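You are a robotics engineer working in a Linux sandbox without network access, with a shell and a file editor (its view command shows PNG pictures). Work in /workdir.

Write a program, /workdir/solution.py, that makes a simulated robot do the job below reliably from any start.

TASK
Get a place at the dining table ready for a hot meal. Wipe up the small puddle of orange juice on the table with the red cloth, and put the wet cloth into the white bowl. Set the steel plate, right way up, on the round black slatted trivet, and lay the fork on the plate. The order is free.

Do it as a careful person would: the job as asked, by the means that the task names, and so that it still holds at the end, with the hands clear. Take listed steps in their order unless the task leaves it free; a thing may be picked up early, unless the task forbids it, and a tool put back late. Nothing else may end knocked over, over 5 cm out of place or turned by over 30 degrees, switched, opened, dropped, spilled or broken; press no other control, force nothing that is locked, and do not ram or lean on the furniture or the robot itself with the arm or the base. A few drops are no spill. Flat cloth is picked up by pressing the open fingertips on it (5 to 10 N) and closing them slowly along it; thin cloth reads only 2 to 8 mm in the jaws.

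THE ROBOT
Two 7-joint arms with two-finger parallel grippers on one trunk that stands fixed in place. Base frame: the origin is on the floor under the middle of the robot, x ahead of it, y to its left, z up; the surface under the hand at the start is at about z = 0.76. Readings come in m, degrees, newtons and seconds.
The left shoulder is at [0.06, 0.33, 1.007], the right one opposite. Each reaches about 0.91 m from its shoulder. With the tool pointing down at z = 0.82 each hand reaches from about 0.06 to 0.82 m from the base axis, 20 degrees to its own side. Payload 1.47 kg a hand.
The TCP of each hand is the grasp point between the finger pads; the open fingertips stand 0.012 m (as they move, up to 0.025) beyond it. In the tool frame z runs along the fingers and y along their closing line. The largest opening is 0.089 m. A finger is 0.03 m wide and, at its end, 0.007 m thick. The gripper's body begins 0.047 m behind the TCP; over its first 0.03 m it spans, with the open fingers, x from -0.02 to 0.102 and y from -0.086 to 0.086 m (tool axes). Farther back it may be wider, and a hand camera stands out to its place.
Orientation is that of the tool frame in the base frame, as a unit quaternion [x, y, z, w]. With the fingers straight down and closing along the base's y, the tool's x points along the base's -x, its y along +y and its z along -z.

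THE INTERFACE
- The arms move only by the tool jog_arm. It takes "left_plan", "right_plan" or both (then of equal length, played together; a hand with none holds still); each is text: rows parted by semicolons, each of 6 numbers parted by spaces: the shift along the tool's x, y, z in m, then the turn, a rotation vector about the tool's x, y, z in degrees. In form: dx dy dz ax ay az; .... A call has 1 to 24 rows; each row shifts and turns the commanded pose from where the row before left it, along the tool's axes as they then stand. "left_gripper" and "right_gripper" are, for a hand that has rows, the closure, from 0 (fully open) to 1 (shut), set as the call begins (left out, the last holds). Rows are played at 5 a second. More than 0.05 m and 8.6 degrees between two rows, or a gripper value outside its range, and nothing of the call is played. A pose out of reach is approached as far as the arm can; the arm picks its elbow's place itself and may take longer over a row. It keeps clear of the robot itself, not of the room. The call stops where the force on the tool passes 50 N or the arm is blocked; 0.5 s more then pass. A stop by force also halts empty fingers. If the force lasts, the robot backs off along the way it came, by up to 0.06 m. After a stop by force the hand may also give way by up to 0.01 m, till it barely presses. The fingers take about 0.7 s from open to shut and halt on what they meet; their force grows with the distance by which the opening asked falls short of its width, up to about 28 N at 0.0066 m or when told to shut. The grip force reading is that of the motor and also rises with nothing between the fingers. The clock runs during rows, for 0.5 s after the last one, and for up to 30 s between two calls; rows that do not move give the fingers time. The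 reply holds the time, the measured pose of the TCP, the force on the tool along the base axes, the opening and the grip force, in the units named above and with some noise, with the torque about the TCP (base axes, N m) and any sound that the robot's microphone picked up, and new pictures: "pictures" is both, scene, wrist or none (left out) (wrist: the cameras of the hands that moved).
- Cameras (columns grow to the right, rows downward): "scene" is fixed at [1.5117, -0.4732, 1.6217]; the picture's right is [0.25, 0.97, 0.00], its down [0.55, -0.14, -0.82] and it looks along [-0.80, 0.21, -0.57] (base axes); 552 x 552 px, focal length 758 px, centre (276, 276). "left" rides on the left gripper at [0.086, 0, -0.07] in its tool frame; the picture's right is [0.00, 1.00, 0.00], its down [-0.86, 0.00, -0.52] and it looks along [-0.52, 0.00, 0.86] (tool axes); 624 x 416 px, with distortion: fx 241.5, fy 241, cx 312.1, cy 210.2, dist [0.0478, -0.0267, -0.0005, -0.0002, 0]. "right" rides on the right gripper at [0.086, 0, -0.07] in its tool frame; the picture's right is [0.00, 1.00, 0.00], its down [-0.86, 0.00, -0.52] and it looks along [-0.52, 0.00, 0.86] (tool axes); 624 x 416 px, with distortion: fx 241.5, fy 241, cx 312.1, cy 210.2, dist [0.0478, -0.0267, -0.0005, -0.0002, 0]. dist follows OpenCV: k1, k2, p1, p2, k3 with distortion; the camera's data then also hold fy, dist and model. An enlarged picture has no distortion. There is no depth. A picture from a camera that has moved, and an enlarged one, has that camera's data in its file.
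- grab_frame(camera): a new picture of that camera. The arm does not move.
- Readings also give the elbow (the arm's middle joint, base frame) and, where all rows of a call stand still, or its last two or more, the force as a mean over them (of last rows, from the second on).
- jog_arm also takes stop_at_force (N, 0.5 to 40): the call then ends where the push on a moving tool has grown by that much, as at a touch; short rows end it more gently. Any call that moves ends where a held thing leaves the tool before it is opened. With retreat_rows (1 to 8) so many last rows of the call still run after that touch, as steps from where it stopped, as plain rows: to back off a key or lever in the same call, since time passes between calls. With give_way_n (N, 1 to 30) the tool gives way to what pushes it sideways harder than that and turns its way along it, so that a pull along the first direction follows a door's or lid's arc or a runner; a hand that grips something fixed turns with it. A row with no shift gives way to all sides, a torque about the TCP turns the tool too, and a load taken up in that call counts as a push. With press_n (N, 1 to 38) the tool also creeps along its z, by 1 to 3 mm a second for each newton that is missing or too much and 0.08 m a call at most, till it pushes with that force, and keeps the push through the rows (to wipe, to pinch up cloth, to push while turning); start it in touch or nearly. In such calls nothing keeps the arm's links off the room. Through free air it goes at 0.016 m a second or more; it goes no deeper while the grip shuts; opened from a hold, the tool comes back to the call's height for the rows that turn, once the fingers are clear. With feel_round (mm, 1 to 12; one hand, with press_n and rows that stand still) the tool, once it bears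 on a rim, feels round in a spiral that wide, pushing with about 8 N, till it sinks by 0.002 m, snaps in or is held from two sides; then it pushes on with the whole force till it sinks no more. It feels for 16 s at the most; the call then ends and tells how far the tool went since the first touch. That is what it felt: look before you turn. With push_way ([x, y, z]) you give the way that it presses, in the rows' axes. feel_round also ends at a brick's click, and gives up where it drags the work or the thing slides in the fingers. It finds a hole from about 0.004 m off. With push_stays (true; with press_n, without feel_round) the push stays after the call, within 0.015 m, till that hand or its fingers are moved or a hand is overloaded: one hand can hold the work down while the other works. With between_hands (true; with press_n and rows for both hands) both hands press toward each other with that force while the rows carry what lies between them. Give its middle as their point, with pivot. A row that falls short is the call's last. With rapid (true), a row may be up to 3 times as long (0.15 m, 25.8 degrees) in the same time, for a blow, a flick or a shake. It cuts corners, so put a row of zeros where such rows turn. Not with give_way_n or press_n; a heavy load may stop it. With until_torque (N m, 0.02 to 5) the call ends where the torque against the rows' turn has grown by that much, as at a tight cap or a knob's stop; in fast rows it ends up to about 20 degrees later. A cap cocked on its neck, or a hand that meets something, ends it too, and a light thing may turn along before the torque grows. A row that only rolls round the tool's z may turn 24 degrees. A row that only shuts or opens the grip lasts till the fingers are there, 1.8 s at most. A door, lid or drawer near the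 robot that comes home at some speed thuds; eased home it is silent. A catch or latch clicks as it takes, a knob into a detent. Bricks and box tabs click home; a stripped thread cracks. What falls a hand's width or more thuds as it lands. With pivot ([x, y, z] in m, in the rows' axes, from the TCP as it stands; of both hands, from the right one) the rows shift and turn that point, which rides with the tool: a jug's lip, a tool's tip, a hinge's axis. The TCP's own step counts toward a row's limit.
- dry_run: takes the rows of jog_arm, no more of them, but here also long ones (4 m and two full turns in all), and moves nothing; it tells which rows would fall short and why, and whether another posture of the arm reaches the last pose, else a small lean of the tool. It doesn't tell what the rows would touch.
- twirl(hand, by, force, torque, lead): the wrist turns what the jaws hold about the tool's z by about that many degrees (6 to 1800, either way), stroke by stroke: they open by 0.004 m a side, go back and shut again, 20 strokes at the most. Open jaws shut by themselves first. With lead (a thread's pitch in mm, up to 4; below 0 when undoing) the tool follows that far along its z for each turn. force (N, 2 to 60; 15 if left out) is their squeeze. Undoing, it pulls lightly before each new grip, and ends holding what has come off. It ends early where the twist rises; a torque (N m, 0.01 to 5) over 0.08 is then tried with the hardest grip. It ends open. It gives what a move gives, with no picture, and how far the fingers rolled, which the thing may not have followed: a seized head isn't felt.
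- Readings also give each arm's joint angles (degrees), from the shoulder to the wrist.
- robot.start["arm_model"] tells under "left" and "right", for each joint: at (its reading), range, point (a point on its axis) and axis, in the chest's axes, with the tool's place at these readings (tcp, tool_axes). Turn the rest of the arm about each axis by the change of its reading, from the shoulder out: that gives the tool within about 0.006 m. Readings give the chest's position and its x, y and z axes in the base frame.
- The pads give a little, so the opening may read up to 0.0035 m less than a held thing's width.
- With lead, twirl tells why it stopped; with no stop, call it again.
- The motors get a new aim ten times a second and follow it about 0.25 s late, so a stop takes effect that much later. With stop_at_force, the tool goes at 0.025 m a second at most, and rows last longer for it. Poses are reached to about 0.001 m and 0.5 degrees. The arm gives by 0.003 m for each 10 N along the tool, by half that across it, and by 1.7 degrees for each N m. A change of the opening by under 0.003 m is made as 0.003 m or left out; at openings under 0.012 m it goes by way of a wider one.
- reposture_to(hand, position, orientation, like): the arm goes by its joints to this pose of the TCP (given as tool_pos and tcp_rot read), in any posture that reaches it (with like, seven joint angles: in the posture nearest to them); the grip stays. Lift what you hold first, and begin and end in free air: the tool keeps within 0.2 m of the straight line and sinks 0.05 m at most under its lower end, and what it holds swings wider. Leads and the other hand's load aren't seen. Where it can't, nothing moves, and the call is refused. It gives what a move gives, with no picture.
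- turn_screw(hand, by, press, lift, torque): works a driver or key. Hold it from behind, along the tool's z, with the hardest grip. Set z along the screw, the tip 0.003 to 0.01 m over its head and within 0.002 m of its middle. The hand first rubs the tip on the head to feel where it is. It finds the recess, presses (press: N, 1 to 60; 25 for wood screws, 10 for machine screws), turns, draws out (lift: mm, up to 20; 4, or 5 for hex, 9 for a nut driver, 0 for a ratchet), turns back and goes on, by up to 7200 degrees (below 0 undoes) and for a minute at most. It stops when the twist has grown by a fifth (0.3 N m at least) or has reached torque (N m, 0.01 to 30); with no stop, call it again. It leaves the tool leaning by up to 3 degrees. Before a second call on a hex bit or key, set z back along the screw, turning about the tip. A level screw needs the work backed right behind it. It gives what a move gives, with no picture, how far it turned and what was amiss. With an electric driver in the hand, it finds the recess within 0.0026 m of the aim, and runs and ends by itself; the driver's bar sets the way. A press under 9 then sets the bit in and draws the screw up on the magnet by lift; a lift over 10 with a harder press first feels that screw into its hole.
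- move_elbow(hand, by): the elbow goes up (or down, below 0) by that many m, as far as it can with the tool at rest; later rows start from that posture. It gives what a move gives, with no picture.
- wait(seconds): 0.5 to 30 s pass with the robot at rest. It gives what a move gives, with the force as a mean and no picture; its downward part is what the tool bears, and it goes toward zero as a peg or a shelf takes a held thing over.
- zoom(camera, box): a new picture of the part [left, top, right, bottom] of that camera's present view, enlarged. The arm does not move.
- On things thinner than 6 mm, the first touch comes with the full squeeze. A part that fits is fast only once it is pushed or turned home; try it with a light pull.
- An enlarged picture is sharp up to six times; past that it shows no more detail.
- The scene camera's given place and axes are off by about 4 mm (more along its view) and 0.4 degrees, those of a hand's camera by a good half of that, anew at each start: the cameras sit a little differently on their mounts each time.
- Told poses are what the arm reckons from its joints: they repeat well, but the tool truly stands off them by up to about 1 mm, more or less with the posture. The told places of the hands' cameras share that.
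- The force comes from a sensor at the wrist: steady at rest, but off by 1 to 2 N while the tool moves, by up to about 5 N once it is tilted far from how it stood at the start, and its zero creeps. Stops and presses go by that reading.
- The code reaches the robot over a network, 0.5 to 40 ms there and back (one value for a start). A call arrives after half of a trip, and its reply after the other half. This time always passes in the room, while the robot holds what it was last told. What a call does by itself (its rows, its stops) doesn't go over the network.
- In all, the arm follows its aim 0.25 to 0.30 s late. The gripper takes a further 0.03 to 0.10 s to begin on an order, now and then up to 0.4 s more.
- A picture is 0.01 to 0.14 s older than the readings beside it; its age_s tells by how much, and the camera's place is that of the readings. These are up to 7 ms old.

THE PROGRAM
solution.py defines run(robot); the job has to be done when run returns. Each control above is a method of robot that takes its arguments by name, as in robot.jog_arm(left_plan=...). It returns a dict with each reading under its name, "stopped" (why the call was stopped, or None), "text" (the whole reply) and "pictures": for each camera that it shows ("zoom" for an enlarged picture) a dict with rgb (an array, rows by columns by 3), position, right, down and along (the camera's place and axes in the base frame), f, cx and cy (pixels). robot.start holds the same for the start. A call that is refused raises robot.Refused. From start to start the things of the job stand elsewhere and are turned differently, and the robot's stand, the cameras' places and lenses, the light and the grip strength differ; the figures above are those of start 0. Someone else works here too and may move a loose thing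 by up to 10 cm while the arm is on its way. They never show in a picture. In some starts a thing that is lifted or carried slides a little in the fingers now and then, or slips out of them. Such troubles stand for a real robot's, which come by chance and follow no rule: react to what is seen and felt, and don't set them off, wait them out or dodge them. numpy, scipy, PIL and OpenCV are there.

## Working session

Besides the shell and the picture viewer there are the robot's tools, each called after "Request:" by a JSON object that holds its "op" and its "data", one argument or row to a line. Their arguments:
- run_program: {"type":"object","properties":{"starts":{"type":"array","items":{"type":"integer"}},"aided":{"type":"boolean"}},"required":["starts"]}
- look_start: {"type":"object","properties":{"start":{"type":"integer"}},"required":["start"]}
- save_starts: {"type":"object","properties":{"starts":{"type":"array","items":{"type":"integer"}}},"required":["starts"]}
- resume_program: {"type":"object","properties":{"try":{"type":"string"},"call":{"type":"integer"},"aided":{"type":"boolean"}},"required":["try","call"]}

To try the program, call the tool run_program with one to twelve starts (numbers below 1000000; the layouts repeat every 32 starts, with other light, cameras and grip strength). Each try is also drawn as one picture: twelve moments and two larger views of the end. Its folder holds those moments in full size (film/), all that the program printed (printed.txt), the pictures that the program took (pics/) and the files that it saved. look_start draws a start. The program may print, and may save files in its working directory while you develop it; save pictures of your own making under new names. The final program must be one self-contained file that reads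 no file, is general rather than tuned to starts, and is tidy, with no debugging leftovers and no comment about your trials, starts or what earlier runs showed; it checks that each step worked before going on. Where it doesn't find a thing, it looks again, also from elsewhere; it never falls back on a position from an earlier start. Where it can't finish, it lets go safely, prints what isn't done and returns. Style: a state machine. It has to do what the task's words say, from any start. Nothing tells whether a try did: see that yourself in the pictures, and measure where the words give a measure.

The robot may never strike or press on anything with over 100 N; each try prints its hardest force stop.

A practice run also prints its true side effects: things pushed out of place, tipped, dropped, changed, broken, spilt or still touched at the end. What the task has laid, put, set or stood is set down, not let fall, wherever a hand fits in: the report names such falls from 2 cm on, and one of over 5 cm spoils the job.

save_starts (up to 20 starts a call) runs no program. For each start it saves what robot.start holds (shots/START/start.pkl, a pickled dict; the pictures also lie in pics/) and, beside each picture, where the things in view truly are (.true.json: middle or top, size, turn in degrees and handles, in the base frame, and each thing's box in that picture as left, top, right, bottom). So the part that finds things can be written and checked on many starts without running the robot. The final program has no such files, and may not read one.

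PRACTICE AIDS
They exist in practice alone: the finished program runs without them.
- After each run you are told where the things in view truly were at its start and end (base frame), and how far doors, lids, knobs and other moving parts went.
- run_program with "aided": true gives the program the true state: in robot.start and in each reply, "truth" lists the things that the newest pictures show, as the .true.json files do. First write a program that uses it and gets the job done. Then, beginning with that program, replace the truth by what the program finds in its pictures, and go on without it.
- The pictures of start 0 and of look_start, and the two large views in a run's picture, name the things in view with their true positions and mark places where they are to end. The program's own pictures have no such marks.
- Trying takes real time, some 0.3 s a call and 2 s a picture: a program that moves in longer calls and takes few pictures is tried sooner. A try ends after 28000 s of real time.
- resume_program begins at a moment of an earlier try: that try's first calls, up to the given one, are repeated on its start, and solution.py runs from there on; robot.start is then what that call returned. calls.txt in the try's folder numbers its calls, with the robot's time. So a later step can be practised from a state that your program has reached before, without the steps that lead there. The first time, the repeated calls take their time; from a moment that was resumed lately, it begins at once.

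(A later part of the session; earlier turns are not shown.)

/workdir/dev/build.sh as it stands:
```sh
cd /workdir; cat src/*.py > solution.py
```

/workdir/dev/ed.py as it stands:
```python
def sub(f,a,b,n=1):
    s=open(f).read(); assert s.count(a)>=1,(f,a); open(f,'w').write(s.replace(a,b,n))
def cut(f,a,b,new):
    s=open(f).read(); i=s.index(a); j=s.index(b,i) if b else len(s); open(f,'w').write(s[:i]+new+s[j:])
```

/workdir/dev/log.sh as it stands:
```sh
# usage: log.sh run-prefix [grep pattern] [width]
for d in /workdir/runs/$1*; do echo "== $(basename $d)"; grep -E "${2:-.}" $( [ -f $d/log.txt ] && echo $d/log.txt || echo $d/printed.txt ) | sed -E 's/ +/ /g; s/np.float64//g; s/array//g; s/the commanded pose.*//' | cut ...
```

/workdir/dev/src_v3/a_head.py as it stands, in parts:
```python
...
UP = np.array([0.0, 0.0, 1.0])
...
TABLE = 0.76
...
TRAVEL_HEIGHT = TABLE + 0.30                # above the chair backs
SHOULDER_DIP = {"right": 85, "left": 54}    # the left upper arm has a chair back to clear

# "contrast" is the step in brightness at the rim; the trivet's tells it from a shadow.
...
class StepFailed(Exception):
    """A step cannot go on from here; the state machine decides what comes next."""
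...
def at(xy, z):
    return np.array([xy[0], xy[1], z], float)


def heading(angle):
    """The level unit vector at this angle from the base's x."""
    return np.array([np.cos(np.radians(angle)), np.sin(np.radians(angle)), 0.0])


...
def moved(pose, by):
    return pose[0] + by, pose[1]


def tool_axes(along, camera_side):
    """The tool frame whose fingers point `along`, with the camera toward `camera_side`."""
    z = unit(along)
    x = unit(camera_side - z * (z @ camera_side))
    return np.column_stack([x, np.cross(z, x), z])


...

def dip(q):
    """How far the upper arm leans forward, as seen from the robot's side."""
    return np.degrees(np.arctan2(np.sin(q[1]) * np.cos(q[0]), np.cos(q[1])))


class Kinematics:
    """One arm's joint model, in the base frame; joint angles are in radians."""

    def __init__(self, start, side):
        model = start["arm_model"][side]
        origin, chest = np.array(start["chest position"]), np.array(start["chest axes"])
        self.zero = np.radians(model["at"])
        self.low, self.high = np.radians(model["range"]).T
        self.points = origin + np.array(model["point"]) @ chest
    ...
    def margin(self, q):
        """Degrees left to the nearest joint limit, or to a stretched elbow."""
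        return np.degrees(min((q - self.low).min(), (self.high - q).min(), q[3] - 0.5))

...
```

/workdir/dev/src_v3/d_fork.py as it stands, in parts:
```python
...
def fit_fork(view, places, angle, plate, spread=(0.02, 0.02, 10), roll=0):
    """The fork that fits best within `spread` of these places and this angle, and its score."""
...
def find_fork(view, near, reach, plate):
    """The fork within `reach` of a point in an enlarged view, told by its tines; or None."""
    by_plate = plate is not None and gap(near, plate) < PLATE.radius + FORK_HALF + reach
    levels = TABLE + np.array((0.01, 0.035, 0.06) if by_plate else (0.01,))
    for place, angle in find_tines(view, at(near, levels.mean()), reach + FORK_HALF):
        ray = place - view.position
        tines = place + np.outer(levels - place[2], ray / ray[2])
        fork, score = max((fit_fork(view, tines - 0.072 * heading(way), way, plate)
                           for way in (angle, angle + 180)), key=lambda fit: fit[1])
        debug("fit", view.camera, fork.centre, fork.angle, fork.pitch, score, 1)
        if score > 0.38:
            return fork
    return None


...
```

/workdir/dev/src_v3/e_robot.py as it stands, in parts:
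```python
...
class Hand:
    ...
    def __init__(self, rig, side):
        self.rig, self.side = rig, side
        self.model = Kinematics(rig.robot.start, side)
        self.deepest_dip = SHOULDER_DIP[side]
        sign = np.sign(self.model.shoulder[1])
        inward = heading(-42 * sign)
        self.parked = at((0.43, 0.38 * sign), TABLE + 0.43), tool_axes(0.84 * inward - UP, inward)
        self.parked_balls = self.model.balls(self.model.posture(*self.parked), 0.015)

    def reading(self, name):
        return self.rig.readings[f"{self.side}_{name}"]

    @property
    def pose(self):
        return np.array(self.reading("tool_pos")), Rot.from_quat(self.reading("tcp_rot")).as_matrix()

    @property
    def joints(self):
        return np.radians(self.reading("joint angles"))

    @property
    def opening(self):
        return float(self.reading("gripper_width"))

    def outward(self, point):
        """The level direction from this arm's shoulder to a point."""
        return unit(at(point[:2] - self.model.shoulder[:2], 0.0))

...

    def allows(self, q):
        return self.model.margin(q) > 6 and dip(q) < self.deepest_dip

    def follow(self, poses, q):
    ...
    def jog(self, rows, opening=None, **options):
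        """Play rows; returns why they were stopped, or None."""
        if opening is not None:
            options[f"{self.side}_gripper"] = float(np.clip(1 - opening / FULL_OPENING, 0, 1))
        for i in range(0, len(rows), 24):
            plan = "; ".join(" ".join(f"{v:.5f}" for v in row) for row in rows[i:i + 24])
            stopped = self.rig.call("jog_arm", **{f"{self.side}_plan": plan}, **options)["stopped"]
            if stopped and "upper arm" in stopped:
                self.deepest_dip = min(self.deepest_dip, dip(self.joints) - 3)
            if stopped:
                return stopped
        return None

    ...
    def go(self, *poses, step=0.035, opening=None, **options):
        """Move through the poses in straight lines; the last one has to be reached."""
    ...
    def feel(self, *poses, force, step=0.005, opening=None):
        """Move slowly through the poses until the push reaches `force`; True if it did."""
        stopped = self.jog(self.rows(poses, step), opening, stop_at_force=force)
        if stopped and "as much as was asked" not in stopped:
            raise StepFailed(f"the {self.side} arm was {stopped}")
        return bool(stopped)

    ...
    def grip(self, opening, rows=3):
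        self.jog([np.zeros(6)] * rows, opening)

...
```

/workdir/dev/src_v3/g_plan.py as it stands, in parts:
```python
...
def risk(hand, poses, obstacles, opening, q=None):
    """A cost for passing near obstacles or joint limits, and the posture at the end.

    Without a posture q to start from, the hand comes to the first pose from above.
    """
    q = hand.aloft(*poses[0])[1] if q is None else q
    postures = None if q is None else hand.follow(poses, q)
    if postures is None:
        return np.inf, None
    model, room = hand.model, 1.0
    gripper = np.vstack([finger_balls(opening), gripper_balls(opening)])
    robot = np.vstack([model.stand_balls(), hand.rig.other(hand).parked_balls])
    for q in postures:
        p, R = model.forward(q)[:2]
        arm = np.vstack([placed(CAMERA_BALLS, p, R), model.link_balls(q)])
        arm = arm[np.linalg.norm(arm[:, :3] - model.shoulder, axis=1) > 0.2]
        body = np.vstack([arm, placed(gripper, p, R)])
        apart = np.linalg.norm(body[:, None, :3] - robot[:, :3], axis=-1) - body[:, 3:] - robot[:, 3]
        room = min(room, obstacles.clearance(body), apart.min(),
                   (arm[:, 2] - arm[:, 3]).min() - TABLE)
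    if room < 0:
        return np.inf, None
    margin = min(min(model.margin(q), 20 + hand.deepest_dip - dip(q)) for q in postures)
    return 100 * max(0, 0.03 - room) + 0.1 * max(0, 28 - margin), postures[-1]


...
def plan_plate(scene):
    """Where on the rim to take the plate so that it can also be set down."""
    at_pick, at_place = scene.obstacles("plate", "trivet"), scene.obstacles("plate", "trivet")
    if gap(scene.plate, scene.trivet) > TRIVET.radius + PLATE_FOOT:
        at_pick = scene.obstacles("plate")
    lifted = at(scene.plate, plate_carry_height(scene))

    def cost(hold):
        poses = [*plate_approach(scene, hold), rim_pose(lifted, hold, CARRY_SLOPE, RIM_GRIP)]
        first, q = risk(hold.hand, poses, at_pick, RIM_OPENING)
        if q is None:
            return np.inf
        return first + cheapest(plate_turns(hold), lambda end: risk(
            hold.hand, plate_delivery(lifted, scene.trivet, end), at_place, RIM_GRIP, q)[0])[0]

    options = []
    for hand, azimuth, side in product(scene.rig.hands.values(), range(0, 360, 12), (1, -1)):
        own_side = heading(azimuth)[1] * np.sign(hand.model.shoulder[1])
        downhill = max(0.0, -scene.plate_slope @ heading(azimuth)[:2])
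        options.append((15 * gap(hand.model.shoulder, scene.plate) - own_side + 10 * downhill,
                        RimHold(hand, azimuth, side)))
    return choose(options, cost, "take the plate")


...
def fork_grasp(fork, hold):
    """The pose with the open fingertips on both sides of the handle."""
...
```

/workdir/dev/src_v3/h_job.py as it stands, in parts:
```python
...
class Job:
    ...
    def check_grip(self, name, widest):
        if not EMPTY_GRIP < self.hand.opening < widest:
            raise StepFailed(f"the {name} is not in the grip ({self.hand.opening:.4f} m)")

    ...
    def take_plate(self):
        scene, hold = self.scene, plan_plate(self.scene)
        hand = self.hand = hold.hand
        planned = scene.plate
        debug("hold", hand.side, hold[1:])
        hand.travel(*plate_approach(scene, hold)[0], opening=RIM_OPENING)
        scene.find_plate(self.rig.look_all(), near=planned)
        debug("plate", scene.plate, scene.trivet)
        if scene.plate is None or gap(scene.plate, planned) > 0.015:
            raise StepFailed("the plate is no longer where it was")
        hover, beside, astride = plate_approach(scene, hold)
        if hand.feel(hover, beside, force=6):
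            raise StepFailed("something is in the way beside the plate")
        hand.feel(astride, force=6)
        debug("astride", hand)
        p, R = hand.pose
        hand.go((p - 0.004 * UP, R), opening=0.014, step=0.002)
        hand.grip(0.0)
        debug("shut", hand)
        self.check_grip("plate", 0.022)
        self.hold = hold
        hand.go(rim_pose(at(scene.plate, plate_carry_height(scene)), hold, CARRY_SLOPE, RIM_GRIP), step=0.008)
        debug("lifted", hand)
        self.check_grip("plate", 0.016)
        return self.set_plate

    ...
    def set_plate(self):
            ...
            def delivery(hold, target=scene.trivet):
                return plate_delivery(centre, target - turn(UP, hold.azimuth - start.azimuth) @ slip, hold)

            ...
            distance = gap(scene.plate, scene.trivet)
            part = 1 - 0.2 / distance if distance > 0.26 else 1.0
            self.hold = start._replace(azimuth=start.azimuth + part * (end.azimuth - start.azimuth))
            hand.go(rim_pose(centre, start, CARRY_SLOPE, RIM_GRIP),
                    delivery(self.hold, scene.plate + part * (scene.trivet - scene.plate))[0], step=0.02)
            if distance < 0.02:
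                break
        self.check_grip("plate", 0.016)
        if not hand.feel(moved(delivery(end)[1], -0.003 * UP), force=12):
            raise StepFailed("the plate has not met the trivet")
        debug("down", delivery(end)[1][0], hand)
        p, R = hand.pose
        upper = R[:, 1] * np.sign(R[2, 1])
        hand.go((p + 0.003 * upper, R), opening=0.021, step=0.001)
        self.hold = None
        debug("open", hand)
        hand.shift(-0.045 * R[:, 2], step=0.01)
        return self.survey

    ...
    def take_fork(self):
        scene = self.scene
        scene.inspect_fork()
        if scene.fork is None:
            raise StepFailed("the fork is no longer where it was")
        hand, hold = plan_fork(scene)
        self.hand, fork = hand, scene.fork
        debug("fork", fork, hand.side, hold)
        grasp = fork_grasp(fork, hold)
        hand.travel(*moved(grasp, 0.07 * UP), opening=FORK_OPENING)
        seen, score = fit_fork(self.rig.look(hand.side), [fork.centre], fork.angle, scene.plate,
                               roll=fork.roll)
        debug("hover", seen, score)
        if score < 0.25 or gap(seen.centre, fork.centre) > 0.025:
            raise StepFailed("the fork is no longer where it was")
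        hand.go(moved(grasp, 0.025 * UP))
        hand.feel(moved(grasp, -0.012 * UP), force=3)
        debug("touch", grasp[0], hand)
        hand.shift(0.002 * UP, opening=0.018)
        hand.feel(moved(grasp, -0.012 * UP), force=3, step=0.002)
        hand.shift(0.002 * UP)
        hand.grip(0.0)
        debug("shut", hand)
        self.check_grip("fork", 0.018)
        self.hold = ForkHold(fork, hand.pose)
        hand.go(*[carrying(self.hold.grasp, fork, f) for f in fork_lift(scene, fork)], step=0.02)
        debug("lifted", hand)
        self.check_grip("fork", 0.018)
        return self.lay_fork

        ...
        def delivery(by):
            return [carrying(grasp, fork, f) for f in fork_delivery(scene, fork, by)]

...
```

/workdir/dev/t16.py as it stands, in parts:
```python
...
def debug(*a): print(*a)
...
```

```bash
cd /workdir && python3 - <<'E'
exec(open('dev/ed.py').read())
sub('src/a_head.py','''SHOULDER_DIP = {"right": 85, "left": 54}    # the left upper arm has a chair back to clear
''','''# How far the upper arm may dip and swing outward; the left one has a chair back to clear.
SHOULDER_LIMITS = {"right": (85, 175), "left": (54, 38)}
''')
cut('src/a_head.py','def dip(q):','class Kinematics','')
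sub('src/e_robot.py','''        self.deepest_dip = SHOULDER_DIP[side]
        sign = np.sign(self.model.shoulder[1])
        inward = heading(-42 * sign)
        self.parked = at((0.43, 0.38 * sign), TABLE + 0.43), tool_axes(0.84 * inward - UP, inward)
''','''        self.sign = np.sign(self.model.shoulder[1])
        self.caution = 0.0      # narrows the shoulder's limits once the upper arm has met something
        inward = heading(-42 * self.sign)
        self.parked = (at((0.43, 0.38 * self.sign), TABLE + 0.43),
                       tool_axes(0.84 * inward - UP, inward))
''')
sub('src/e_robot.py','''    def allows(self, q):
        return self.model.margin(q) > 6 and dip(q) < self.deepest_dip
''','''    def shoulder_room(self, q):
        """Degrees left before the upper arm, or the housing at its side, comes near a chair."""
        deepest, widest = SHOULDER_LIMITS[self.side]
        swing, lean = np.degrees([-self.sign * q[0], q[1]])
        dip = np.degrees(np.arctan2(np.sin(q[1]) * np.cos(q[0]), np.cos(q[1])))
        return min(deepest - dip - 0.3 * max(swing, 0),
                   widest - swing - 0.3 * max(lean, 0)) - self.caution

    def allows(self, q):
        return self.model.margin(q) > 6 and self.shoulder_room(q) > 0
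''')
sub('src/e_robot.py','self.deepest_dip = min(self.deepest_dip, dip(self.joints) - 3)','self.caution += max(0.0, self.shoulder_room(self.joints) + 3)')
sub('src/g_plan.py','20 + hand.deepest_dip - dip(q))','20 + hand.shoulder_room(q))')
sub('src/g_plan.py','np.sign(hand.model.shoulder[1])','hand.sign')
sub('src/d_fork.py','''        fork, score = max((fit_fork(view, tines - 0.072 * heading(way), way, plate)
                           for way in (angle, angle + 180)), key=lambda fit: fit[1])
''','''        rough, _ = max((fit_fork(view, tines - 0.072 * heading(way), way, plate)
                        for way in (angle, angle + 180)), key=lambda fit: fit[1])
        fork, score = fit_fork(view, [rough.centre], rough.angle, plate)
''')
sub('src/h_job.py','''        if not hand.feel(moved(delivery(end)[1], -0.003 * UP), force=12):
            raise StepFailed("the plate has not met the trivet")
        debug("down", delivery(end)[1][0], hand)
''','''        carried = hand.push_from_below
        hand.feel(moved(delivery(end)[1], -0.003 * UP), force=12)
        debug("down", delivery(end)[1][0], hand, carried)
        if hand.push_from_below < carried + 0.5:
            raise StepFailed("the plate has not met the trivet")
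''')
sub('src/e_robot.py','''    def outward(self, point):''','''    @property
    def push_from_below(self):
        return float(self.reading("ft_force")[2])

    def outward(self, point):''')
cut('src/h_job.py','''        hand.go(moved(grasp, 0.025 * UP))''','''        debug("shut", hand)
        self.check_grip("fork"''','''        if score > 0.45:
            fork, grasp = seen, fork_grasp(seen, hold)
        hand.go(moved(grasp, 0.025 * UP))
        hand.feel(moved(grasp, -0.012 * UP), force=3)
        debug("touch", grasp[0], hand)
        hand.grip(0.018)
        hand.feel(moved(hand.pose, -0.006 * UP), force=3, step=0.002)
        debug("touch", grasp[0], hand)
        hand.grip(0.0)
''')
E
sh dev/build.sh; grep -h -E "\. (down|held) " runs/018_*/log.txt | cut -c1-200 | sed -E 's/ +/ /g' | grep -B1 down | head -40; (time python3 dev/t5.py) 2>&1 | cut -c1-170
```

```text
 . held [0.372 0.18 0.837] [0.37 0.172 0.833] -2.5439 0.6716 True [0.369 0.155 0.777] [0.384 0.069 0.836] w0.0068 F[ 0.4 -0.6 -1.7] g22.8 m47 q[ 4. 28. 25.]
 . down [0.382 0.051 0.802] [0.383 0.052 0.806] w0.0077 F[0.4 0.7 2.6] g22.9 m47 q[ 6. 27. 23.]
 . down [ 0.649 -0.295 0.821] [ 0.65 -0.296 0.824] w0.0123 F[ 0.4 -0.2 2.5] g20.1 m68 q[ 5. 32. -2.]
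--
 . held [0.525 0.079 0.836] [0.525 0.076 0.836] 5.6148 0.6385 False [0.525 0.073 0.777] [ 0.491 -0.029 0.835] w0.0061 F[ 1.6 -0.7 -5.5] g17.3 m45 q[-5. 26. 20.]
 . down [ 0.491 -0.032 0.802] [ 0.493 -0.031 0.807] w0.0075 F[ 1.6 -0.8 -1.2] g20.6 m47 q[-2. 27. 20.]
 . down [ 0.394 -0.452 0.821] [ 0.395 -0.452 0.822] w0.0075 F[0.1 0. 1.6] g13.3 m30 q[-12. -6. -8.]
--
 . held [0.373 0.172 0.836] [0.371 0.172 0.835] 4.4931 0.6464 False [0.369 0.171 0.777] [0.385 0.06 0.836] w0.0023 F[-0.1 -0.1 -1.9] g25.3 m47 q[ 3. 28. 24.]
 . down [0.383 0.059 0.802] [0.384 0.059 0.809] w0.0068 F[ 0.5 -0.9 2.8] g28.0 m47 q[ 6. 27. 24.]
 . down [ 0.649 -0.288 0.821] [ 0.649 -0.288 0.824] w0.0088 F[ 0.2 -0.1 2.5] g26.1 m68 q[ 6. 32. -2.]
--
 . held [0.373 0.127 0.837] [0.373 0.122 0.833] -5.6378 0.7188 True [0.368 0.112 0.777] [0.384 0.015 0.836] w0.0068 F[-0.8 -0.3 -0.2] g27.9 m43 q[-6. 26. 27.]
 . down [0.379 0.005 0.802] [0.38 0.006 0.807] w0.0076 F[-0.6 0.3 4.2] g27.6 m42 q[-4. 24. 26.]
 . down [ 0.649 -0.34 0.821] [ 0.649 -0.34 0.828] w0.0079 F[-0.2 -0.3 2.1] g24.5 m69 q[ 1. 32. -3.]
--
 . held [0.372 0.17 0.834] [0.371 0.171 0.838] 6.4246 0.6297 False [0.37 0.169 0.777] [0.383 0.058 0.834] w0.0024 F[ 0.3 -0.2 -1.7] g18.9 m46 q[ 9. 26. 18.]
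 . down [0.383 0.056 0.802] [0.382 0.056 0.807] w0.0072 F[-0.1 -0.1 2.2] g22.8 m47 q[12. 26. 18.]
 . down [ 0.648 -0.286 0.821] [ 0.648 -0.286 0.824] w0.0091 F[0.2 0. 2.6] g25.6 m69 q[ 5. 32. -1.]
--
 . held [0.375 0.177 0.836] [0.373 0.173 0.833] -5.3801 0.6839 True [0.371 0.167 0.777] [0.387 0.065 0.836] w0.0072 F[ 0. -0.2 -2.2] g28.7 m47 q[ 3. 28. 25.]
 . down [ 0.651 -0.289 0.821] [ 0.651 -0.289 0.823] w0.0120 F[0. 0.1 3.2] g25.3 m68 q[ 4. 33. 0.]
--
 . held [0.368 0.226 0.836] [0.369 0.222 0.833] -4.1189 0.7084 False [0.369 0.22 0.777] [0.38 0.114 0.836] w0.0060 F[ 2.4 1.6 -0.6] g27.1 m51 q[12. 30. 24.]
 . down [ 0.649 -0.24 0.821] [ 0.649 -0.239 0.822] w0.0111 F[-0.1 0.3 1.7] g26.8 m67 q[ 9. 33. 0.]
--
 . held [0.369 0.176 0.836] [0.369 0.171 0.839] 4.2353 0.7240 True [0.37 0.174 0.777] [0.381 0.064 0.835] w0.0075 F[ 0.2 0.6 -3.1] g19.9 m46 q[ 3. 28. 25.]
 . down [0.382 0.066 0.802] [0.383 0.067 0.807] w0.0085 F[0. 2. 1.4] g22.2 m48 q[ 7. 28. 24.]
 . down [ 0.648 -0.287 0.821] [ 0.649 -0.287 0.827] w0.0075 F[0.2 0.2 2.2] g25.2 m69 q[ 5. 32. -1.]
  0 ('r', -48, 1, 0.836) 1.0s | ('r', (-0.008, 0, 0, -1)) 0.1s | (0, 0.003, 10, -178, 0) 0.1s | 
  1 ('r', -84, 1, 0.836) 0.1s | ('l', (-0.008, 0, -7, -1)) 1.8s | (36, 0.042, 22, 160, 0) 0.3s | 
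  2 ('r', -96, 1, 0.836) 0.4s | ('l', (-0.008, 24, 7, 1)) 2.7s | (36, 0.042, 22, 115, 0) 0.3s | 
  3 ('r', -84, 1, 0.836) 0.1s | ('l', (-0.008, 12, 0, 1)) 0.6s | (36, 0.041, 22, 160, 0) 0.3s | 
  4 ('r', -84, 1, 0.836) 0.1s | ('l', (-0.008, -12, 0, -1)) 1.5s | (36, 0.04, 22, 116, 0) 0.3s | 
  5 ('r', -60, -1, 0.836) 3.0s | ('r', (-0.008, 0, 0, -1)) 0.2s | (0, 0.002, 10, -177, 0) 0.1s | 
  6 ('r', -84, 1, 0.836) 0.1s | ('l', (-0.008, 0, -7, 1)) 1.2s | (28, 0.04, 22, -158, 0) 0.2s | 
  7 ('r', -84, 1, 0.841) 0.1s | ('l', (-0.008, 12, 0, 1)) 0.6s | (36, 0.041, 22, 119, 0) 0.4s | 
  8 ('r', -84, 1, 0.836) 0.1s | ('l', (-0.008, 0, 0, 1)) 0.5s | (36, 0.039, 22, 115, 0) 0.4s | 
  9 ('r', -84, 1, 0.836) 0.1s | ('l', (-0.008, -24, 0, 1)) 1.5s | (36, 0.043, 22, 115, 0) 0.3s | 
 10 ('r', -72, -1, 0.841) 0.3s | ('l', (-0.008, -12, 0, -1)) 1.2s | (36, 0.041, 22, 119, 0) 0.3s | 
 11 ('r', -84, 1, 0.879) 0.1s | ('l', (-0.008, -12, 0, -1)) 1.3s | (36, 0.04, 22, 118, 0) 0.4s | 
 12 ('r', -84, 1, 0.836) 0.1s | ('l', (-0.008, -12, -7, 1)) 2.1s | (36, 0.039, 22, 115, 0) 0.4s | 
 13 ('r', -72, -1, 0.841) 0.3s | ('l', (-0.008, -12, 0, -1)) 1.6s | (36, 0.041, 22, 160, 0) 0.3s | 
 14 ('r', -84, 1, 0.879) 0.1s | ('l', (-0.008, 24, 0, -1)) 1.4s | (36, 0.04, 22, 162, 0) 0.3s | 
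 15 ('r', -84, 1, 0.836) 0.1s | ('r', (-0.008, 0, 0, 1)) 0.2s | (36, 0.039, 22, 115, 0) 0.3s | 
 16 ('r', -24, -1, 0.836) 1.6s | ('r', (-0.008, 0, 0, -1)) 0.1s | (0, 0.001, 10, -178, 0) 0.1s | 
 17 ('r', -84, 1, 0.836) 0.1s | ('l', (-0.008, 24, -13, -1)) 3.5s | (36, 0.04, 22, 119, 0) 0.3s | 
 18 ('r', -48, 1, 0.879) 1.5s | ('r', (-0.008, 0, 0, 1)) 0.0s | (0, 0.001, 10, -177, 0) 0.1s | 
 19 ('r', -84, 1, 0.836) 0.1s | ('l', (-0.008, 12, 0, -1)) 1.3s | (36, 0.039, 22, 116, 0) 0.4s | 
 20 ('r', -84, 1, 0.879) 0.1s | ('r', (-0.008, 0, 0, 1)) 0.0s | (28, 0.04, 22, 160, 0) 0.3s | 
 21 ('r', -36, 1, 0.836) 2.3s | ('r', (-0.008, 0, 0, 1)) 0.0s | (0, 0.001, 10, -178, 0) 0.1s | 
 22 ('r', -84, 1, 0.836) 0.1s | ('l', (-0.008, -12, 7, 1)) 0.8s | (36, 0.039, 22, 160, 0) 0.3s | 
 23 ('r', -84, 1, 0.836) 0.1s | ('r', (-0.008, 0, -7, -1)) 0.7s | (36, 0.039, 22, -158, 0) 0.2s | 
 24 ('r', -84, 1, 0.836) 0.1s | ('r', (-0.008, 0, 0, 1)) 0.0s | (36, 0.04, 22, 161, 0) 0.3s | 
 25 ('r', -84, 1, 0.836) 0.1s | ('l', (-0.008, 0, 7, 1)) 0.3s | (36, 0.043, 22, 161, 0) 0.3s | 
 26 ('r', -84, 1, 0.836) 0.1s | ('r', (-0.008, 0, 0, 1)) 0.0s | (36, 0.043, 22, 161, 0) 0.3s | 
 27 ('r', -72, -1, 0.836) 0.3s | ('l', (-0.008, -12, 0, 1)) 1.7s | (44, 0.015, 22, -159, 0) 0.2s | 
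 28 ('r', -24, 1, 0.836) 0.7s | ('r', (-0.008, 0, 0, -1)) 0.1s | (0, 0.002, 10, -177, 0) 0.1s | 
 29 ('r', -84, 1, 0.836) 0.1s | ('l', (-0.008, 0, 7, 1)) 1.3s | (36, 0.04, 22, 115, 0) 0.3s | 
 30 ('r', -348, -1, 0.836) 1.8s | ('r', (-0.008, 0, 0, 1)) 0.0s | (0, 0.002, 10, -178, 0) 0.1s | 
 31 ('r', -84, 1, 0.836) 0.1s | ('r', (-0.008, 34, -7, -1)) 2.6s | (28, 0.04, 22, -157, 0) 0.2s | 

real	0m39.646s
user	1m9.770s
sys	0m1.523s
```

```bash
cd /workdir && sed -i 's/carried + 0.5:/carried + 1.0:/' src/h_job.py && sh dev/build.sh && python3 -c "import solution"
```

```text
(no output)
```

Request:
{"op": "run_program", "data": {
  "starts": [218,219,220,221,222,223,226,273]
}}

```text
start 218: the program ran to its end; ended at 194 s after 174 calls; force stops 0; side effects: none; picture: runs/023_start218/film.png
truly, at the start (base frame, m): red cloth middle [0.908, -0.151, 0.773], its own corners [[0.857, -0.02, 0.763], [0.831, -0.169, 0.766], [0.851, -0.242, 0.783], [0.966, -0.049, 0.781]], 51% lying open; cereal bowl middle [0.65, -0.29, 0.794], turned -90.0 degrees; steel plate middle [0.396, -0.114, 0.774], turned 104.0 degrees; trivet middle [0.37, 0.17, 0.769], turned -90.0 degrees; fork middle [0.63, -0.058, 0.771], turned 92.0 degrees
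truly, at the end (base frame, m): red cloth middle [0.649, -0.294, 0.803], its own corners [[0.613, -0.246, 0.797], [0.602, -0.269, 0.832], [0.609, -0.289, 0.799], [0.649, -0.266, 0.776]], 17% lying open; cereal bowl middle [0.65, -0.29, 0.794], turned -90.0 degrees; steel plate middle [0.371, 0.161, 0.792], turned 106.0 degrees; fork middle [0.37, 0.152, 0.805], turned 93.0 degrees
   0.0 s  survey
   7.2 s  take_plate
  24.2 s  set_plate
  36.3 s  survey
  42.8 s  take_fork
          the right arm was stopped in row 7 (right hand): the held thing left the tool; the commanded pose is now the measured one
  65.4 s  let_go
  68.3 s  survey
  73.5 s  take_fork
          the right arm was stopped in row 7 (right hand): the held thing left the tool; the commanded pose is now the measured one
  94.0 s  let_go
  96.7 s  survey
 101.1 s  take_fork
 121.5 s  lay_fork
 129.4 s  survey
 134.8 s  take_cloth
 153.0 s  wipe
 170.3 s  stow_cloth
 180.0 s  survey
 190.3 s  finish
The place is ready.

start 219: the program ran to its end; ended at 284 s after 240 calls; force stops 0; side effects: none; picture: runs/023_start219/film.png
truly, at the start (base frame, m): red cloth middle [0.908, -0.201, 0.773], its own corners [[0.857, -0.07, 0.763], [0.831, -0.219, 0.766], [0.851, -0.293, 0.783], [0.966, -0.099, 0.781]], 51% lying open; cereal bowl middle [0.65, -0.34, 0.794], turned -90.0 degrees; steel plate middle [0.425, -0.199, 0.774], turned 96.0 degrees; trivet middle [0.37, 0.12, 0.769], turned -90.0 degrees; fork middle [0.706, 0.095, 0.771], turned 10.0 degrees; lid middle [0.749, 0.224, 0.771], turned -44.0 degrees; toothpick tube middle [0.763, 0.239, 0.771], turned -44.0 degrees
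truly, at the end (base frame, m): red cloth middle [0.651, -0.345, 0.802], its own corners [[0.641, -0.296, 0.785], [0.589, -0.327, 0.818], [0.612, -0.395, 0.824], [0.658, -0.337, 0.775]], 19% lying open; cereal bowl middle [0.65, -0.34, 0.794], turned -90.0 degrees; steel plate middle [0.357, 0.137, 0.792], turned 97.0 degrees; trivet middle [0.37, 0.12, 0.769], turned -90.0 degrees; fork middle [0.359, 0.115, 0.801], turned 100.0 degrees
   0.0 s  survey
   7.0 s  take_plate
          the plate is no longer where it was
  16.4 s  let_go
  19.6 s  survey
  27.4 s  take_plate
          the plate is no longer where it was
  36.4 s  let_go
  39.6 s  survey
  47.4 s  take_plate
          the plate is no longer where it was
  56.2 s  let_go
  59.4 s  survey
  66.7 s  take_plate
          the plate is no longer where it was
  75.2 s  let_go
  78.3 s  survey
  86.2 s  take_plate
          the plate is no longer where it was
  95.1 s  let_go
  98.2 s  survey
 106.1 s  take_plate
          the plate is no longer where it was
 115.1 s  let_go
 118.2 s  survey
 126.1 s  take_plate
          the plate is no longer where it was
 134.8 s  let_go
 137.9 s  survey
 145.7 s  take_plate
 166.9 s  set_plate
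 180.2 s  survey
 188.5 s  take_fork
 207.7 s  lay_fork
 216.4 s  survey
 224.3 s  take_cloth
 242.8 s  wipe
 259.5 s  stow_cloth
 269.1 s  survey
 279.5 s  finish
Not done: the plate is not on the trivet.

start 220: the program ran to its end; ended at 147 s after 122 calls; force stops 0; side effects: none; picture: runs/023_start220/film.png
truly, at the start (base frame, m): red cloth middle [0.677, -0.536, 0.773], its own corners [[0.733, -0.408, 0.763], [0.609, -0.495, 0.766], [0.572, -0.561, 0.783], [0.79, -0.505, 0.781]], 51% lying open; cereal bowl middle [0.396, -0.452, 0.794], turned -135.0 degrees; steel plate middle [0.303, -0.217, 0.774], turned 75.0 degrees; trivet middle [0.523, 0.071, 0.769], turned -135.0 degrees; fork middle [0.743, -0.281, 0.771], turned 126.0 degrees
truly, at the end (base frame, m): red cloth middle [0.398, -0.435, 0.805], its own corners [[0.371, -0.405, 0.787], [0.349, -0.418, 0.812], [0.352, -0.421, 0.791], [0.42, -0.393, 0.802]], 18% lying open; cereal bowl middle [0.399, -0.447, 0.794], turned -134.0 degrees; steel plate middle [0.518, 0.064, 0.792], turned 41.0 degrees; trivet middle [0.523, 0.071, 0.769], turned -135.0 degrees; fork middle [0.529, 0.048, 0.801], turned 125.0 degrees
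   0.0 s  survey
   9.9 s  take_plate
  28.8 s  set_plate
  43.7 s  survey
  49.7 s  take_fork
  73.5 s  lay_fork
  81.8 s  survey
  89.0 s  take_cloth
 107.0 s  wipe
 123.8 s  stow_cloth
 133.1 s  survey
 143.0 s  finish
The place is ready.

start 221: the program ran to its end; ended at 158 s after 123 calls; force stops 0; side effects: none; picture: runs/023_start221/film.png
truly, at the start (base frame, m): red cloth middle [0.908, -0.151, 0.773], its own corners [[0.857, -0.02, 0.763], [0.831, -0.169, 0.766], [0.851, -0.243, 0.783], [0.966, -0.049, 0.781]], 51% lying open; cereal bowl middle [0.65, -0.29, 0.794], turned -90.0 degrees; steel plate middle [0.39, -0.106, 0.774], turned 72.0 degrees; trivet middle [0.37, 0.17, 0.769], turned -90.0 degrees; fork middle [0.72, 0.139, 0.771], turned -96.0 degrees; lid middle [0.749, 0.274, 0.771], turned -44.0 degrees
truly, at the end (base frame, m): red cloth middle [0.645, -0.299, 0.805], its own corners [[0.615, -0.247, 0.793], [0.595, -0.277, 0.822], [0.61, -0.294, 0.809], [0.636, -0.272, 0.775]], 17% lying open; cereal bowl middle [0.65, -0.29, 0.794], turned -90.0 degrees; steel plate middle [0.368, 0.17, 0.792], turned 73.0 degrees; trivet middle [0.37, 0.17, 0.769], turned -90.0 degrees; fork middle [0.349, 0.169, 0.801], turned -6.0 degrees
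   0.0 s  survey
   7.6 s  take_plate
  25.6 s  set_plate
  41.3 s  survey
  48.0 s  take_fork
  72.9 s  lay_fork
  81.9 s  survey
  87.6 s  take_cloth
 113.5 s  wipe
 132.4 s  stow_cloth
 142.6 s  survey
 153.5 s  finish
The place is ready.

start 222: the program ran to its end; ended at 149 s after 120 calls; force stops 0; side effects: none; picture: runs/023_start222/film.png
truly, at the start (base frame, m): red cloth middle [0.677, -0.536, 0.773], its own corners [[0.733, -0.408, 0.763], [0.609, -0.495, 0.766], [0.572, -0.561, 0.783], [0.79, -0.505, 0.781]], 51% lying open; cereal bowl middle [0.396, -0.452, 0.794], turned -135.0 degrees; steel plate middle [0.306, -0.201, 0.774], turned -35.0 degrees; trivet middle [0.523, 0.071, 0.769], turned -135.0 degrees; fork middle [0.54, -0.231, 0.771], turned 34.0 degrees; spoon middle [0.531, -0.708, 0.768], turned 45.0 degrees
truly, at the end (base frame, m): red cloth middle [0.396, -0.442, 0.803], its own corners [[0.369, -0.41, 0.787], [0.343, -0.427, 0.81], [0.343, -0.442, 0.792], [0.406, -0.409, 0.792]], 19% lying open; cereal bowl middle [0.396, -0.452, 0.794], turned -135.0 degrees; steel plate middle [0.521, 0.064, 0.792], turned -101.0 degrees; trivet middle [0.523, 0.071, 0.769], turned -135.0 degrees; fork middle [0.507, 0.049, 0.801], turned 32.0 degrees
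   0.0 s  survey
  12.1 s  take_plate
  34.4 s  set_plate
  48.8 s  survey
  57.4 s  take_fork
  73.9 s  lay_fork
  82.7 s  survey
  88.1 s  take_cloth
 106.5 s  wipe
 124.3 s  stow_cloth
 134.6 s  survey
 144.8 s  finish
The place is ready.

start 223: the program ran to its end; ended at 189 s after 151 calls; force stops 0; side effects: none; picture: runs/023_start223/film.png
truly, at the start (base frame, m): red cloth middle [0.908, -0.201, 0.773], its own corners [[0.857, -0.07, 0.763], [0.831, -0.219, 0.766], [0.851, -0.293, 0.783], [0.966, -0.099, 0.781]], 51% lying open; cereal bowl middle [0.65, -0.34, 0.794], turned -90.0 degrees; steel plate middle [0.412, -0.254, 0.774], turned -72.0 degrees; trivet middle [0.37, 0.12, 0.769], turned -90.0 degrees; fork middle [0.775, 0.055, 0.771], turned -150.0 degrees; lid middle [0.749, 0.224, 0.771], turned -44.0 degrees; toothpick tube middle [0.763, 0.239, 0.771], turned -44.0 degrees
truly, at the end (base frame, m): red cloth middle [0.658, -0.339, 0.801], its own corners [[0.586, -0.338, 0.817], [0.599, -0.329, 0.801], [0.624, -0.347, 0.78], [0.655, -0.339, 0.775]], 18% lying open; cereal bowl middle [0.65, -0.34, 0.794], turned -90.0 degrees; steel plate middle [0.375, 0.12, 0.792], turned -23.0 degrees; trivet middle [0.37, 0.12, 0.769], turned -90.0 degrees; fork middle [0.384, 0.136, 0.801], turned -122.0 degrees
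   0.0 s  survey
   8.2 s  take_plate
  30.7 s  set_plate
  45.0 s  survey
  53.3 s  take_fork
          the right arm was stopped in row 10 (right hand): the held thing left the tool; the commanded pose is now the measured one
  82.7 s  let_go
  85.4 s  survey
  90.5 s  take_fork
 115.6 s  lay_fork
 124.0 s  survey
 129.0 s  take_cloth
 147.8 s  wipe
 164.5 s  stow_cloth
 174.0 s  survey
 184.4 s  finish
The place is ready.

start 226: the program ran to its end; ended at 142 s after 120 calls; force stops 0; side effects: none; picture: runs/023_start226/film.png
truly, at the start (base frame, m): red cloth middle [0.908, -0.151, 0.773], its own corners [[0.857, -0.02, 0.763], [0.831, -0.169, 0.766], [0.851, -0.243, 0.783], [0.966, -0.049, 0.781]], 51% lying open; cereal bowl middle [0.65, -0.29, 0.794], turned -90.0 degrees; steel plate middle [0.426, -0.07, 0.774], turned 174.0 degrees; trivet middle [0.37, 0.17, 0.769], turned -90.0 degrees; fork middle [0.766, 0.142, 0.771], turned -125.0 degrees
truly, at the end (base frame, m): red cloth middle [0.649, -0.285, 0.8], its own corners [[0.629, -0.236, 0.792], [0.592, -0.277, 0.821], [0.634, -0.369, 0.839], [0.646, -0.268, 0.775]], 20% lying open; cereal bowl middle [0.651, -0.285, 0.794], turned -89.0 degrees; steel plate middle [0.371, 0.166, 0.792], turned -171.0 degrees; trivet middle [0.37, 0.17, 0.769], turned -90.0 degrees; fork middle [0.369, 0.186, 0.801], turned -80.0 degrees
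   0.0 s  survey
   7.4 s  take_plate
  25.1 s  set_plate
  35.8 s  survey
  41.6 s  take_fork
  68.4 s  lay_fork
  76.7 s  survey
  81.9 s  take_cloth
 100.7 s  wipe
 118.2 s  stow_cloth
 127.7 s  survey
 137.7 s  finish
The place is ready.

start 273: the program ran to its end; ended at 148 s after 124 calls; force stops 0; side effects: none; picture: runs/023_start273/film.png
truly, at the start (base frame, m): red cloth middle [0.908, -0.101, 0.773], its own corners [[0.857, 0.03, 0.763], [0.831, -0.119, 0.766], [0.851, -0.192, 0.783], [0.966, 0.001, 0.781]], 51% lying open; cereal bowl middle [0.65, -0.24, 0.794], turned -90.0 degrees; steel plate middle [0.397, -0.083, 0.774], turned 108.0 degrees; trivet middle [0.37, 0.22, 0.769], turned -90.0 degrees; fork middle [0.807, 0.17, 0.771], turned 144.0 degrees
truly, at the end (base frame, m): red cloth middle [0.645, -0.241, 0.801], its own corners [[0.605, -0.2, 0.805], [0.588, -0.225, 0.815], [0.629, -0.283, 0.863], [0.652, -0.225, 0.775]], 18% lying open; cereal bowl middle [0.65, -0.24, 0.794], turned -90.0 degrees; steel plate middle [0.372, 0.219, 0.792], turned 108.0 degrees; trivet middle [0.37, 0.22, 0.769], turned -90.0 degrees; fork middle [0.372, 0.255, 0.802], turned -109.0 degrees
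   0.0 s  survey
   7.2 s  take_plate
  25.8 s  set_plate
  38.2 s  survey
  43.2 s  take_fork
  65.6 s  lay_fork
  74.4 s  survey
  81.9 s  take_cloth
 106.2 s  wipe
 123.5 s  stow_cloth
 133.4 s  survey
 143.8 s  finish
The place is ready.
```

```bash
cd /workdir && sh dev/log.sh 023_start219 "plate|trivet|hold" 150 | head -60; sh dev/log.sh 023_start218 "fork|hover|touch|shut|lifted|stopped" 200 | head -40;  sh dev/log.sh 023_start223 "fork|hover|touch|shut|lifted|stopped" 200 | head -24
```

```text
== 023_start219
 . rough plate [ 0.426 -0.203 0.786] 0.6187
 . rough trivet [0.375 0.112 0.777] 0.5944
 . plate [ 0.423 -0.186 0.786] trivet [0.369 0.12 0.777] bowl [ 0.649 -0.337 0.827] fork (([0.709, 0.098, 0.76 ]), 11) cloth (([ 0.909, -0.205]), 0.02
 7.0 s take_plate
 . hold right (288, -1)
 . rough plate [ 0.423 -0.204 0.786] 0.6599
 . rough trivet [0.375 0.112 0.777] 0.4869
 . plate [ 0.423 -0.204 0.786] [0.368 0.12 0.777]
 the plate is no longer where it was
 . rough plate [ 0.426 -0.203 0.786] 0.6087
 . rough trivet [0.375 0.112 0.777] 0.5877
 . plate [ 0.424 -0.186 0.786] trivet [0.369 0.12 0.777] bowl [ 0.649 -0.337 0.827] fork (([0.709, 0.099, 0.76 ]), 11) cloth (([ 0.909, -0.205]), 0.02
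 27.4 s take_plate
 . hold right (288, -1)
 . rough plate [ 0.421 -0.204 0.786] 0.6672
 . rough trivet [0.375 0.112 0.777] 0.4838
 . plate [ 0.422 -0.203 0.786] [0.368 0.12 0.777]
 the plate is no longer where it was
 . rough plate [ 0.426 -0.203 0.786] 0.6166
 . rough trivet [0.375 0.112 0.777] 0.5856
 . plate [ 0.424 -0.185 0.786] trivet [0.369 0.121 0.777] bowl [ 0.649 -0.337 0.827] fork (([0.709, 0.099, 0.76 ]), 11) cloth (([ 0.909, -0.205]), 0.0
 47.4 s take_plate
 . hold right (288, -1)
 . rough plate [ 0.424 -0.203 0.786] 0.6588
 . rough trivet [0.375 0.112 0.777] 0.4826
 . plate [ 0.421 -0.205 0.786] [0.367 0.121 0.777]
 the plate is no longer where it was
 . rough plate [ 0.426 -0.203 0.786] 0.6146
 . rough trivet [0.375 0.112 0.777] 0.5901
 . plate [ 0.423 -0.186 0.786] trivet [0.369 0.12 0.777] bowl [ 0.648 -0.337 0.827] fork (([0.708, 0.099, 0.76 ]), 11) cloth (([ 0.909, -0.205]), 0.02
 66.7 s take_plate
 . hold right (288, -1)
 . rough plate [ 0.423 -0.204 0.786] 0.6588
 . rough trivet [0.375 0.112 0.777] 0.4770
 . plate [ 0.423 -0.205 0.786] [0.368 0.122 0.777]
 the plate is no longer where it was
 . rough plate [ 0.426 -0.203 0.786] 0.6211
 . rough trivet [0.375 0.112 0.777] 0.5805
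 . plate [ 0.423 -0.184 0.786] trivet [0.369 0.12 0.777] bowl [ 0.649 -0.336 0.827] fork (([0.709, 0.099, 0.76 ]), 11) cloth (([ 0.909, -0.205]), 0.02
 86.2 s take_plate
 . hold right (288, -1)
 . rough plate [ 0.423 -0.202 0.786] 0.6636
 . rough trivet [0.375 0.112 0.777] 0.4822
 . plate [ 0.424 -0.204 0.786] [0.368 0.121 0.777]
 the plate is no longer where it was
 . rough plate [ 0.426 -0.203 0.786] 0.6160
 . rough trivet [0.375 0.112 0.777] 0.5860
 . plate [ 0.423 -0.184 0.786] trivet [0.369 0.12 0.777] bowl [ 0.649 -0.337 0.827] fork (([0.71 , 0.099, 0.76 ]), 11) cloth (([ 0.909, -0.205]), 0.02
 106.1 s take_plate
 . hold right (288, -1)
 . rough plate [ 0.423 -0.202 0.786] 0.6514
 . rough trivet [0.375 0.112 0.777] 0.4712
 . plate [ 0.422 -0.206 0.786] [0.367 0.122 0.777]
 the plate is no longer where it was
 . rough plate [ 0.426 -0.203 0.786] 0.6191
 . rough trivet [0.375 0.112 0.777] 0.5828
 . plate [ 0.425 -0.185 0.786] trivet [0.369 0.12 0.777] bowl [ 0.65 -0.336 0.827] fork (([0.709, 0.099, 0.76 ]), 11) cloth (([ 0.909, -0.205]), 0.027
 126.1 s take_plate
 . hold right (288, -1)
== 023_start218
 . plate [ 0.392 -0.114 0.786] trivet [0.37 0.171 0.777] bowl [ 0.645 -0.29 0.827] fork (([ 0.627, -0.068, 0.76 ]), 92) cloth (([ 0.9 , -0.143]), 0.028) puddle (([ 0.707, -0.02 ]), 0.00326) dry False 
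 . shut [ 0.403 -0.214 0.792] w0.0128 F[0.5 0. 3.2] g25.3 m39 q[-12. 15. 4.]
 . lifted [ 0.403 -0.224 0.836] w0.0060 F[ 0.1 0. -1.6] g24.5 m46 q[-20. 25. 0.]
 . plate [0.37 0.16 0.803] trivet [0.369 0.164 0.777] bowl [ 0.645 -0.291 0.827] fork (([ 0.627, -0.066, 0.76 ]), 92) cloth (([ 0.9 , -0.143]), 0.028) puddle (([ 0.707, -0.02 ]), 0.00337) dry False in
 42.8 s take_fork
 . fork Fork(centre=([ 0.626, -0.06 , 0.76 ]), angle=(92.07771409634348), pitch=(0.0), roll=0) right (-0.008, 0, 0, 1)
 . hover Fork(centre=([ 0.629, -0.059, 0.76 ]), angle=(92.69656250922291), pitch=(0.0), roll=0) 0.6717
 . touch [ 0.629 -0.067 0.784] [ 0.63 -0.068 0.785] w0.0352 F[ 0. -0.1 0.8] g0.3 m58 q[24. 42. 1.]
 . touch [ 0.629 -0.067 0.784] [ 0.629 -0.068 0.785] w0.0184 F[0. 0.1 0.8] g0.4 m58 q[24. 42. 1.]
 . shut [ 0.629 -0.068 0.785] w0.0084 F[-0.1 -0.1 0.3] g24.6 m58 q[24. 42. 1.]
 the right arm was stopped in row 7 (right hand): the held thing left the tool; 
 . plate [0.369 0.162 0.803] trivet [0.369 0.164 0.777] bowl [ 0.644 -0.291 0.827] fork (([ 0.584, -0.039, 0.76 ]), 90) cloth (([ 0.9 , -0.143]), 0.0281) puddle (([ 0.707, -0.02 ]), 0.00343) dry False
 73.5 s take_fork
 . fork Fork(centre=([ 0.584, -0.03 , 0.76 ]), angle=(89.84266883113452), pitch=(0.0), roll=0) right (-0.008, 0, 0, 1)
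 . hover Fork(centre=([ 0.587, -0.033, 0.76 ]), angle=(91.31069007623644), pitch=(0.0), roll=0) 0.6104
 . touch [ 0.588 -0.041 0.784] [ 0.588 -0.041 0.785] w0.0348 F[-0.2 -0.2 1. ] g0.0 m66 q[28. 38. 1.]
 . touch [ 0.588 -0.041 0.784] [ 0.587 -0.04 0.785] w0.0180 F[ 0.2 -0.4 1.2] g0.0 m66 q[28. 38. 1.]
 . shut [ 0.587 -0.04 0.785] w0.0084 F[ 0. -0.2 0.3] g24.9 m66 q[28. 38. 1.]
 the right arm was stopped in row 7 (right hand): the held thing left the tool; 
 . plate [0.369 0.162 0.803] trivet [0.369 0.164 0.777] bowl [ 0.644 -0.292 0.827] fork (([ 0.54 , -0.001, 0.76 ]), 91) cloth (([ 0.9 , -0.143]), 0.0281) puddle (([ 0.707, -0.02 ]), 0.00343) dry False
 101.1 s take_fork
 . fork Fork(centre=([0.54 , 0.001, 0.76 ]), angle=(90.7135966614982), pitch=(0.0), roll=0) right (-0.008, 0, 0, 1)
 . hover Fork(centre=([ 0.542, -0.001, 0.76 ]), angle=(92.26082484827256), pitch=(0.0), roll=0) 0.6261
 . touch [ 0.542 -0.009 0.784] [ 0.542 -0.009 0.785] w0.0352 F[-0.3 -0.7 1.1] g0.1 m73 q[33. 34. 1.]
 . touch [ 0.542 -0.009 0.784] [ 0.542 -0.008 0.785] w0.0180 F[-0.2 -0.1 1.2] g0.6 m73 q[33. 34. 1.]
 . shut [ 0.542 -0.008 0.785] w0.0084 F[-0.2 -0.5 0.3] g24.3 m73 q[32. 34. 1.]
 . lifted [ 0.538 -0.005 0.848] w0.0084 F[-0.2 -0.7 -0.4] g25.1 m71 q[32. 28. 2.]
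 121.5 s lay_fork
 . plate [0.369 0.162 0.803] trivet [0.369 0.164 0.777] bowl [ 0.645 -0.291 0.827] fork (([0.37 , 0.152, 0.791]), 93) cloth (([ 0.9 , -0.143]), 0.0281) puddle (([ 0.707, -0.02 ]), 0.00343) dry False i
 . touch [ 0.859 -0.147 0.782] [ 0.86 -0.147 0.793] w0.0700 F[-0.5 -0.2 2.3] g0.1 m30 q[13. 66. 0.]
 . shut [ 0.859 -0.148 0.796] w0.0504 F[ 0.2 -0.9 2.7] g0.4 m31 q[12. 65. 0.]
 . shut [ 0.86 -0.147 0.797] w0.0281 F[ 0.1 -1.3 3.7] g0.4 m31 q[13. 65. 0.]
 . shut [ 0.86 -0.148 0.797] w0.0168 F[ 0.7 -1.2 4.3] g4.0 m31 q[13. 65. 0.]
 . shut [ 0.86 -0.148 0.798] w0.0096 F[ 0.3 -1.2 5.3] g24.6 m31 q[12. 65. 1.]
 . lifted 0.2048 [ 0.812 -0.159 0.998] w0.0092 F[ 0.1 -0.6 -0.7] g23.8 m46 q[12. 37. 1.]
 . touch [ 0.755 -0.044 0.792] [ 0.757 -0.044 0.81 ] w0.0092 F[ 0.1 -0.5 2.2] g22.8 m44 q[19. 53. 5.]
 . plate [0.369 0.162 0.803] trivet [0.369 0.164 0.777] bowl [ 0.646 -0.29 0.827] fork (([0.369, 0.151, 0.791]), 93) cloth (([ 0.662, -0.296]), 0.0107) puddle (([ 0.707, -0.02 ]), 0.00343) dry True in
== 023_start223
 . plate [ 0.408 -0.255 0.786] trivet [0.369 0.119 0.777] bowl [ 0.643 -0.341 0.827] fork (([0.771, 0.05 , 0.76 ]), 210) cloth (([ 0.907, -0.177]), 0.0294) puddle (([ 0.707, -0.075]), 0.00308) dry Fal
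 . shut [ 0.366 -0.345 0.792] w0.0148 F[-0.1 -0.5 2.4] g17.0 m22 q[-30. 3. -5.]
 . lifted [ 0.362 -0.354 0.835] w0.0025 F[ 0.6 -1.5 -2. ] g24.9 m28 q[-39. 15. -11.]
 . plate [0.374 0.119 0.803] trivet [0.373 0.12 0.777] bowl [ 0.643 -0.341 0.827] fork (([0.77, 0.05, 0.76]), 210) cloth (([ 0.907, -0.177]), 0.0294) puddle (([ 0.706, -0.075]), 0.00331) dry False in 
 53.3 s take_fork
 . fork Fork(centre=([0.773, 0.052, 0.76 ]), angle=(209.5956487578424), pitch=(0.0), roll=0) right (-0.008, 34, 0, -1)
 . hover Fork(centre=([0.771, 0.053, 0.76 ]), angle=(209.58231857968374), pitch=(0.0), roll=0) 0.6432
 . touch [0.766 0.05 0.787] [0.767 0.05 0.789] w0.0349 F[ 0.2 -0.7 0.3] g0.1 m37 q[28. 62. 0.]
 . touch [0.766 0.05 0.787] [0.766 0.051 0.79 ] w0.0180 F[ 0.5 -1. 0.9] g0.3 m37 q[28. 62. 0.]
 . shut [0.766 0.051 0.789] w0.0072 F[ 0.4 -0.7 -0.1] g28.0 m37 q[29. 62. -0.]
 the right arm was stopped in row 10 (right hand): the held thing left the tool; 
 . plate [0.373 0.119 0.803] trivet [0.373 0.12 0.777] bowl [ 0.644 -0.342 0.827] fork (([0.688, 0.067, 0.76 ]), 210) cloth (([ 0.907, -0.177]), 0.0294) puddle (([ 0.707, -0.075]), 0.00332) dry False 
 90.5 s take_fork
 . fork Fork(centre=([0.69 , 0.069, 0.76 ]), angle=(210.19625030232245), pitch=(0.0), roll=0) left (-0.008, 12, 0, 1)
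 . hover Fork(centre=([0.688, 0.071, 0.76 ]), angle=(209.59856934172748), pitch=(0.0), roll=0) 0.5842
 . touch [0.691 0.072 0.786] [0.691 0.073 0.787] w0.0356 F[-0.6 0.3 0.6] g0.2 m50 q[27. 48. -3.]
 . touch [0.691 0.072 0.786] [0.691 0.073 0.788] w0.0176 F[-0.4 0.6 0.8] g0.1 m50 q[27. 48. -3.]
 . shut [0.691 0.073 0.788] w0.0079 F[-0.5 0.3 -0.3] g27.7 m50 q[27. 48. -3.]
 . lifted [0.606 0.085 0.851] w0.0079 F[-0.1 0.3 -0.6] g27.8 m60 q[29. 27. -2.]
 115.6 s lay_fork
 . plate [0.373 0.118 0.803] trivet [0.373 0.12 0.777] bowl [ 0.644 -0.342 0.827] fork (([0.382, 0.136, 0.789]), 238) cloth (([ 0.907, -0.177]), 0.0294) puddle (([ 0.707, -0.075]), 0.00332) dry False 
 . touch [ 0.861 -0.196 0.782] [ 0.863 -0.196 0.794] w0.0698 F[ 0.2 -0.4 2.1] g0.8 m22 q[10. 68. -0.]
 . shut [ 0.861 -0.196 0.797] w0.0500 F[ 0.8 -1.1 2.6] g0.7 m22 q[10. 67. -0.]
```

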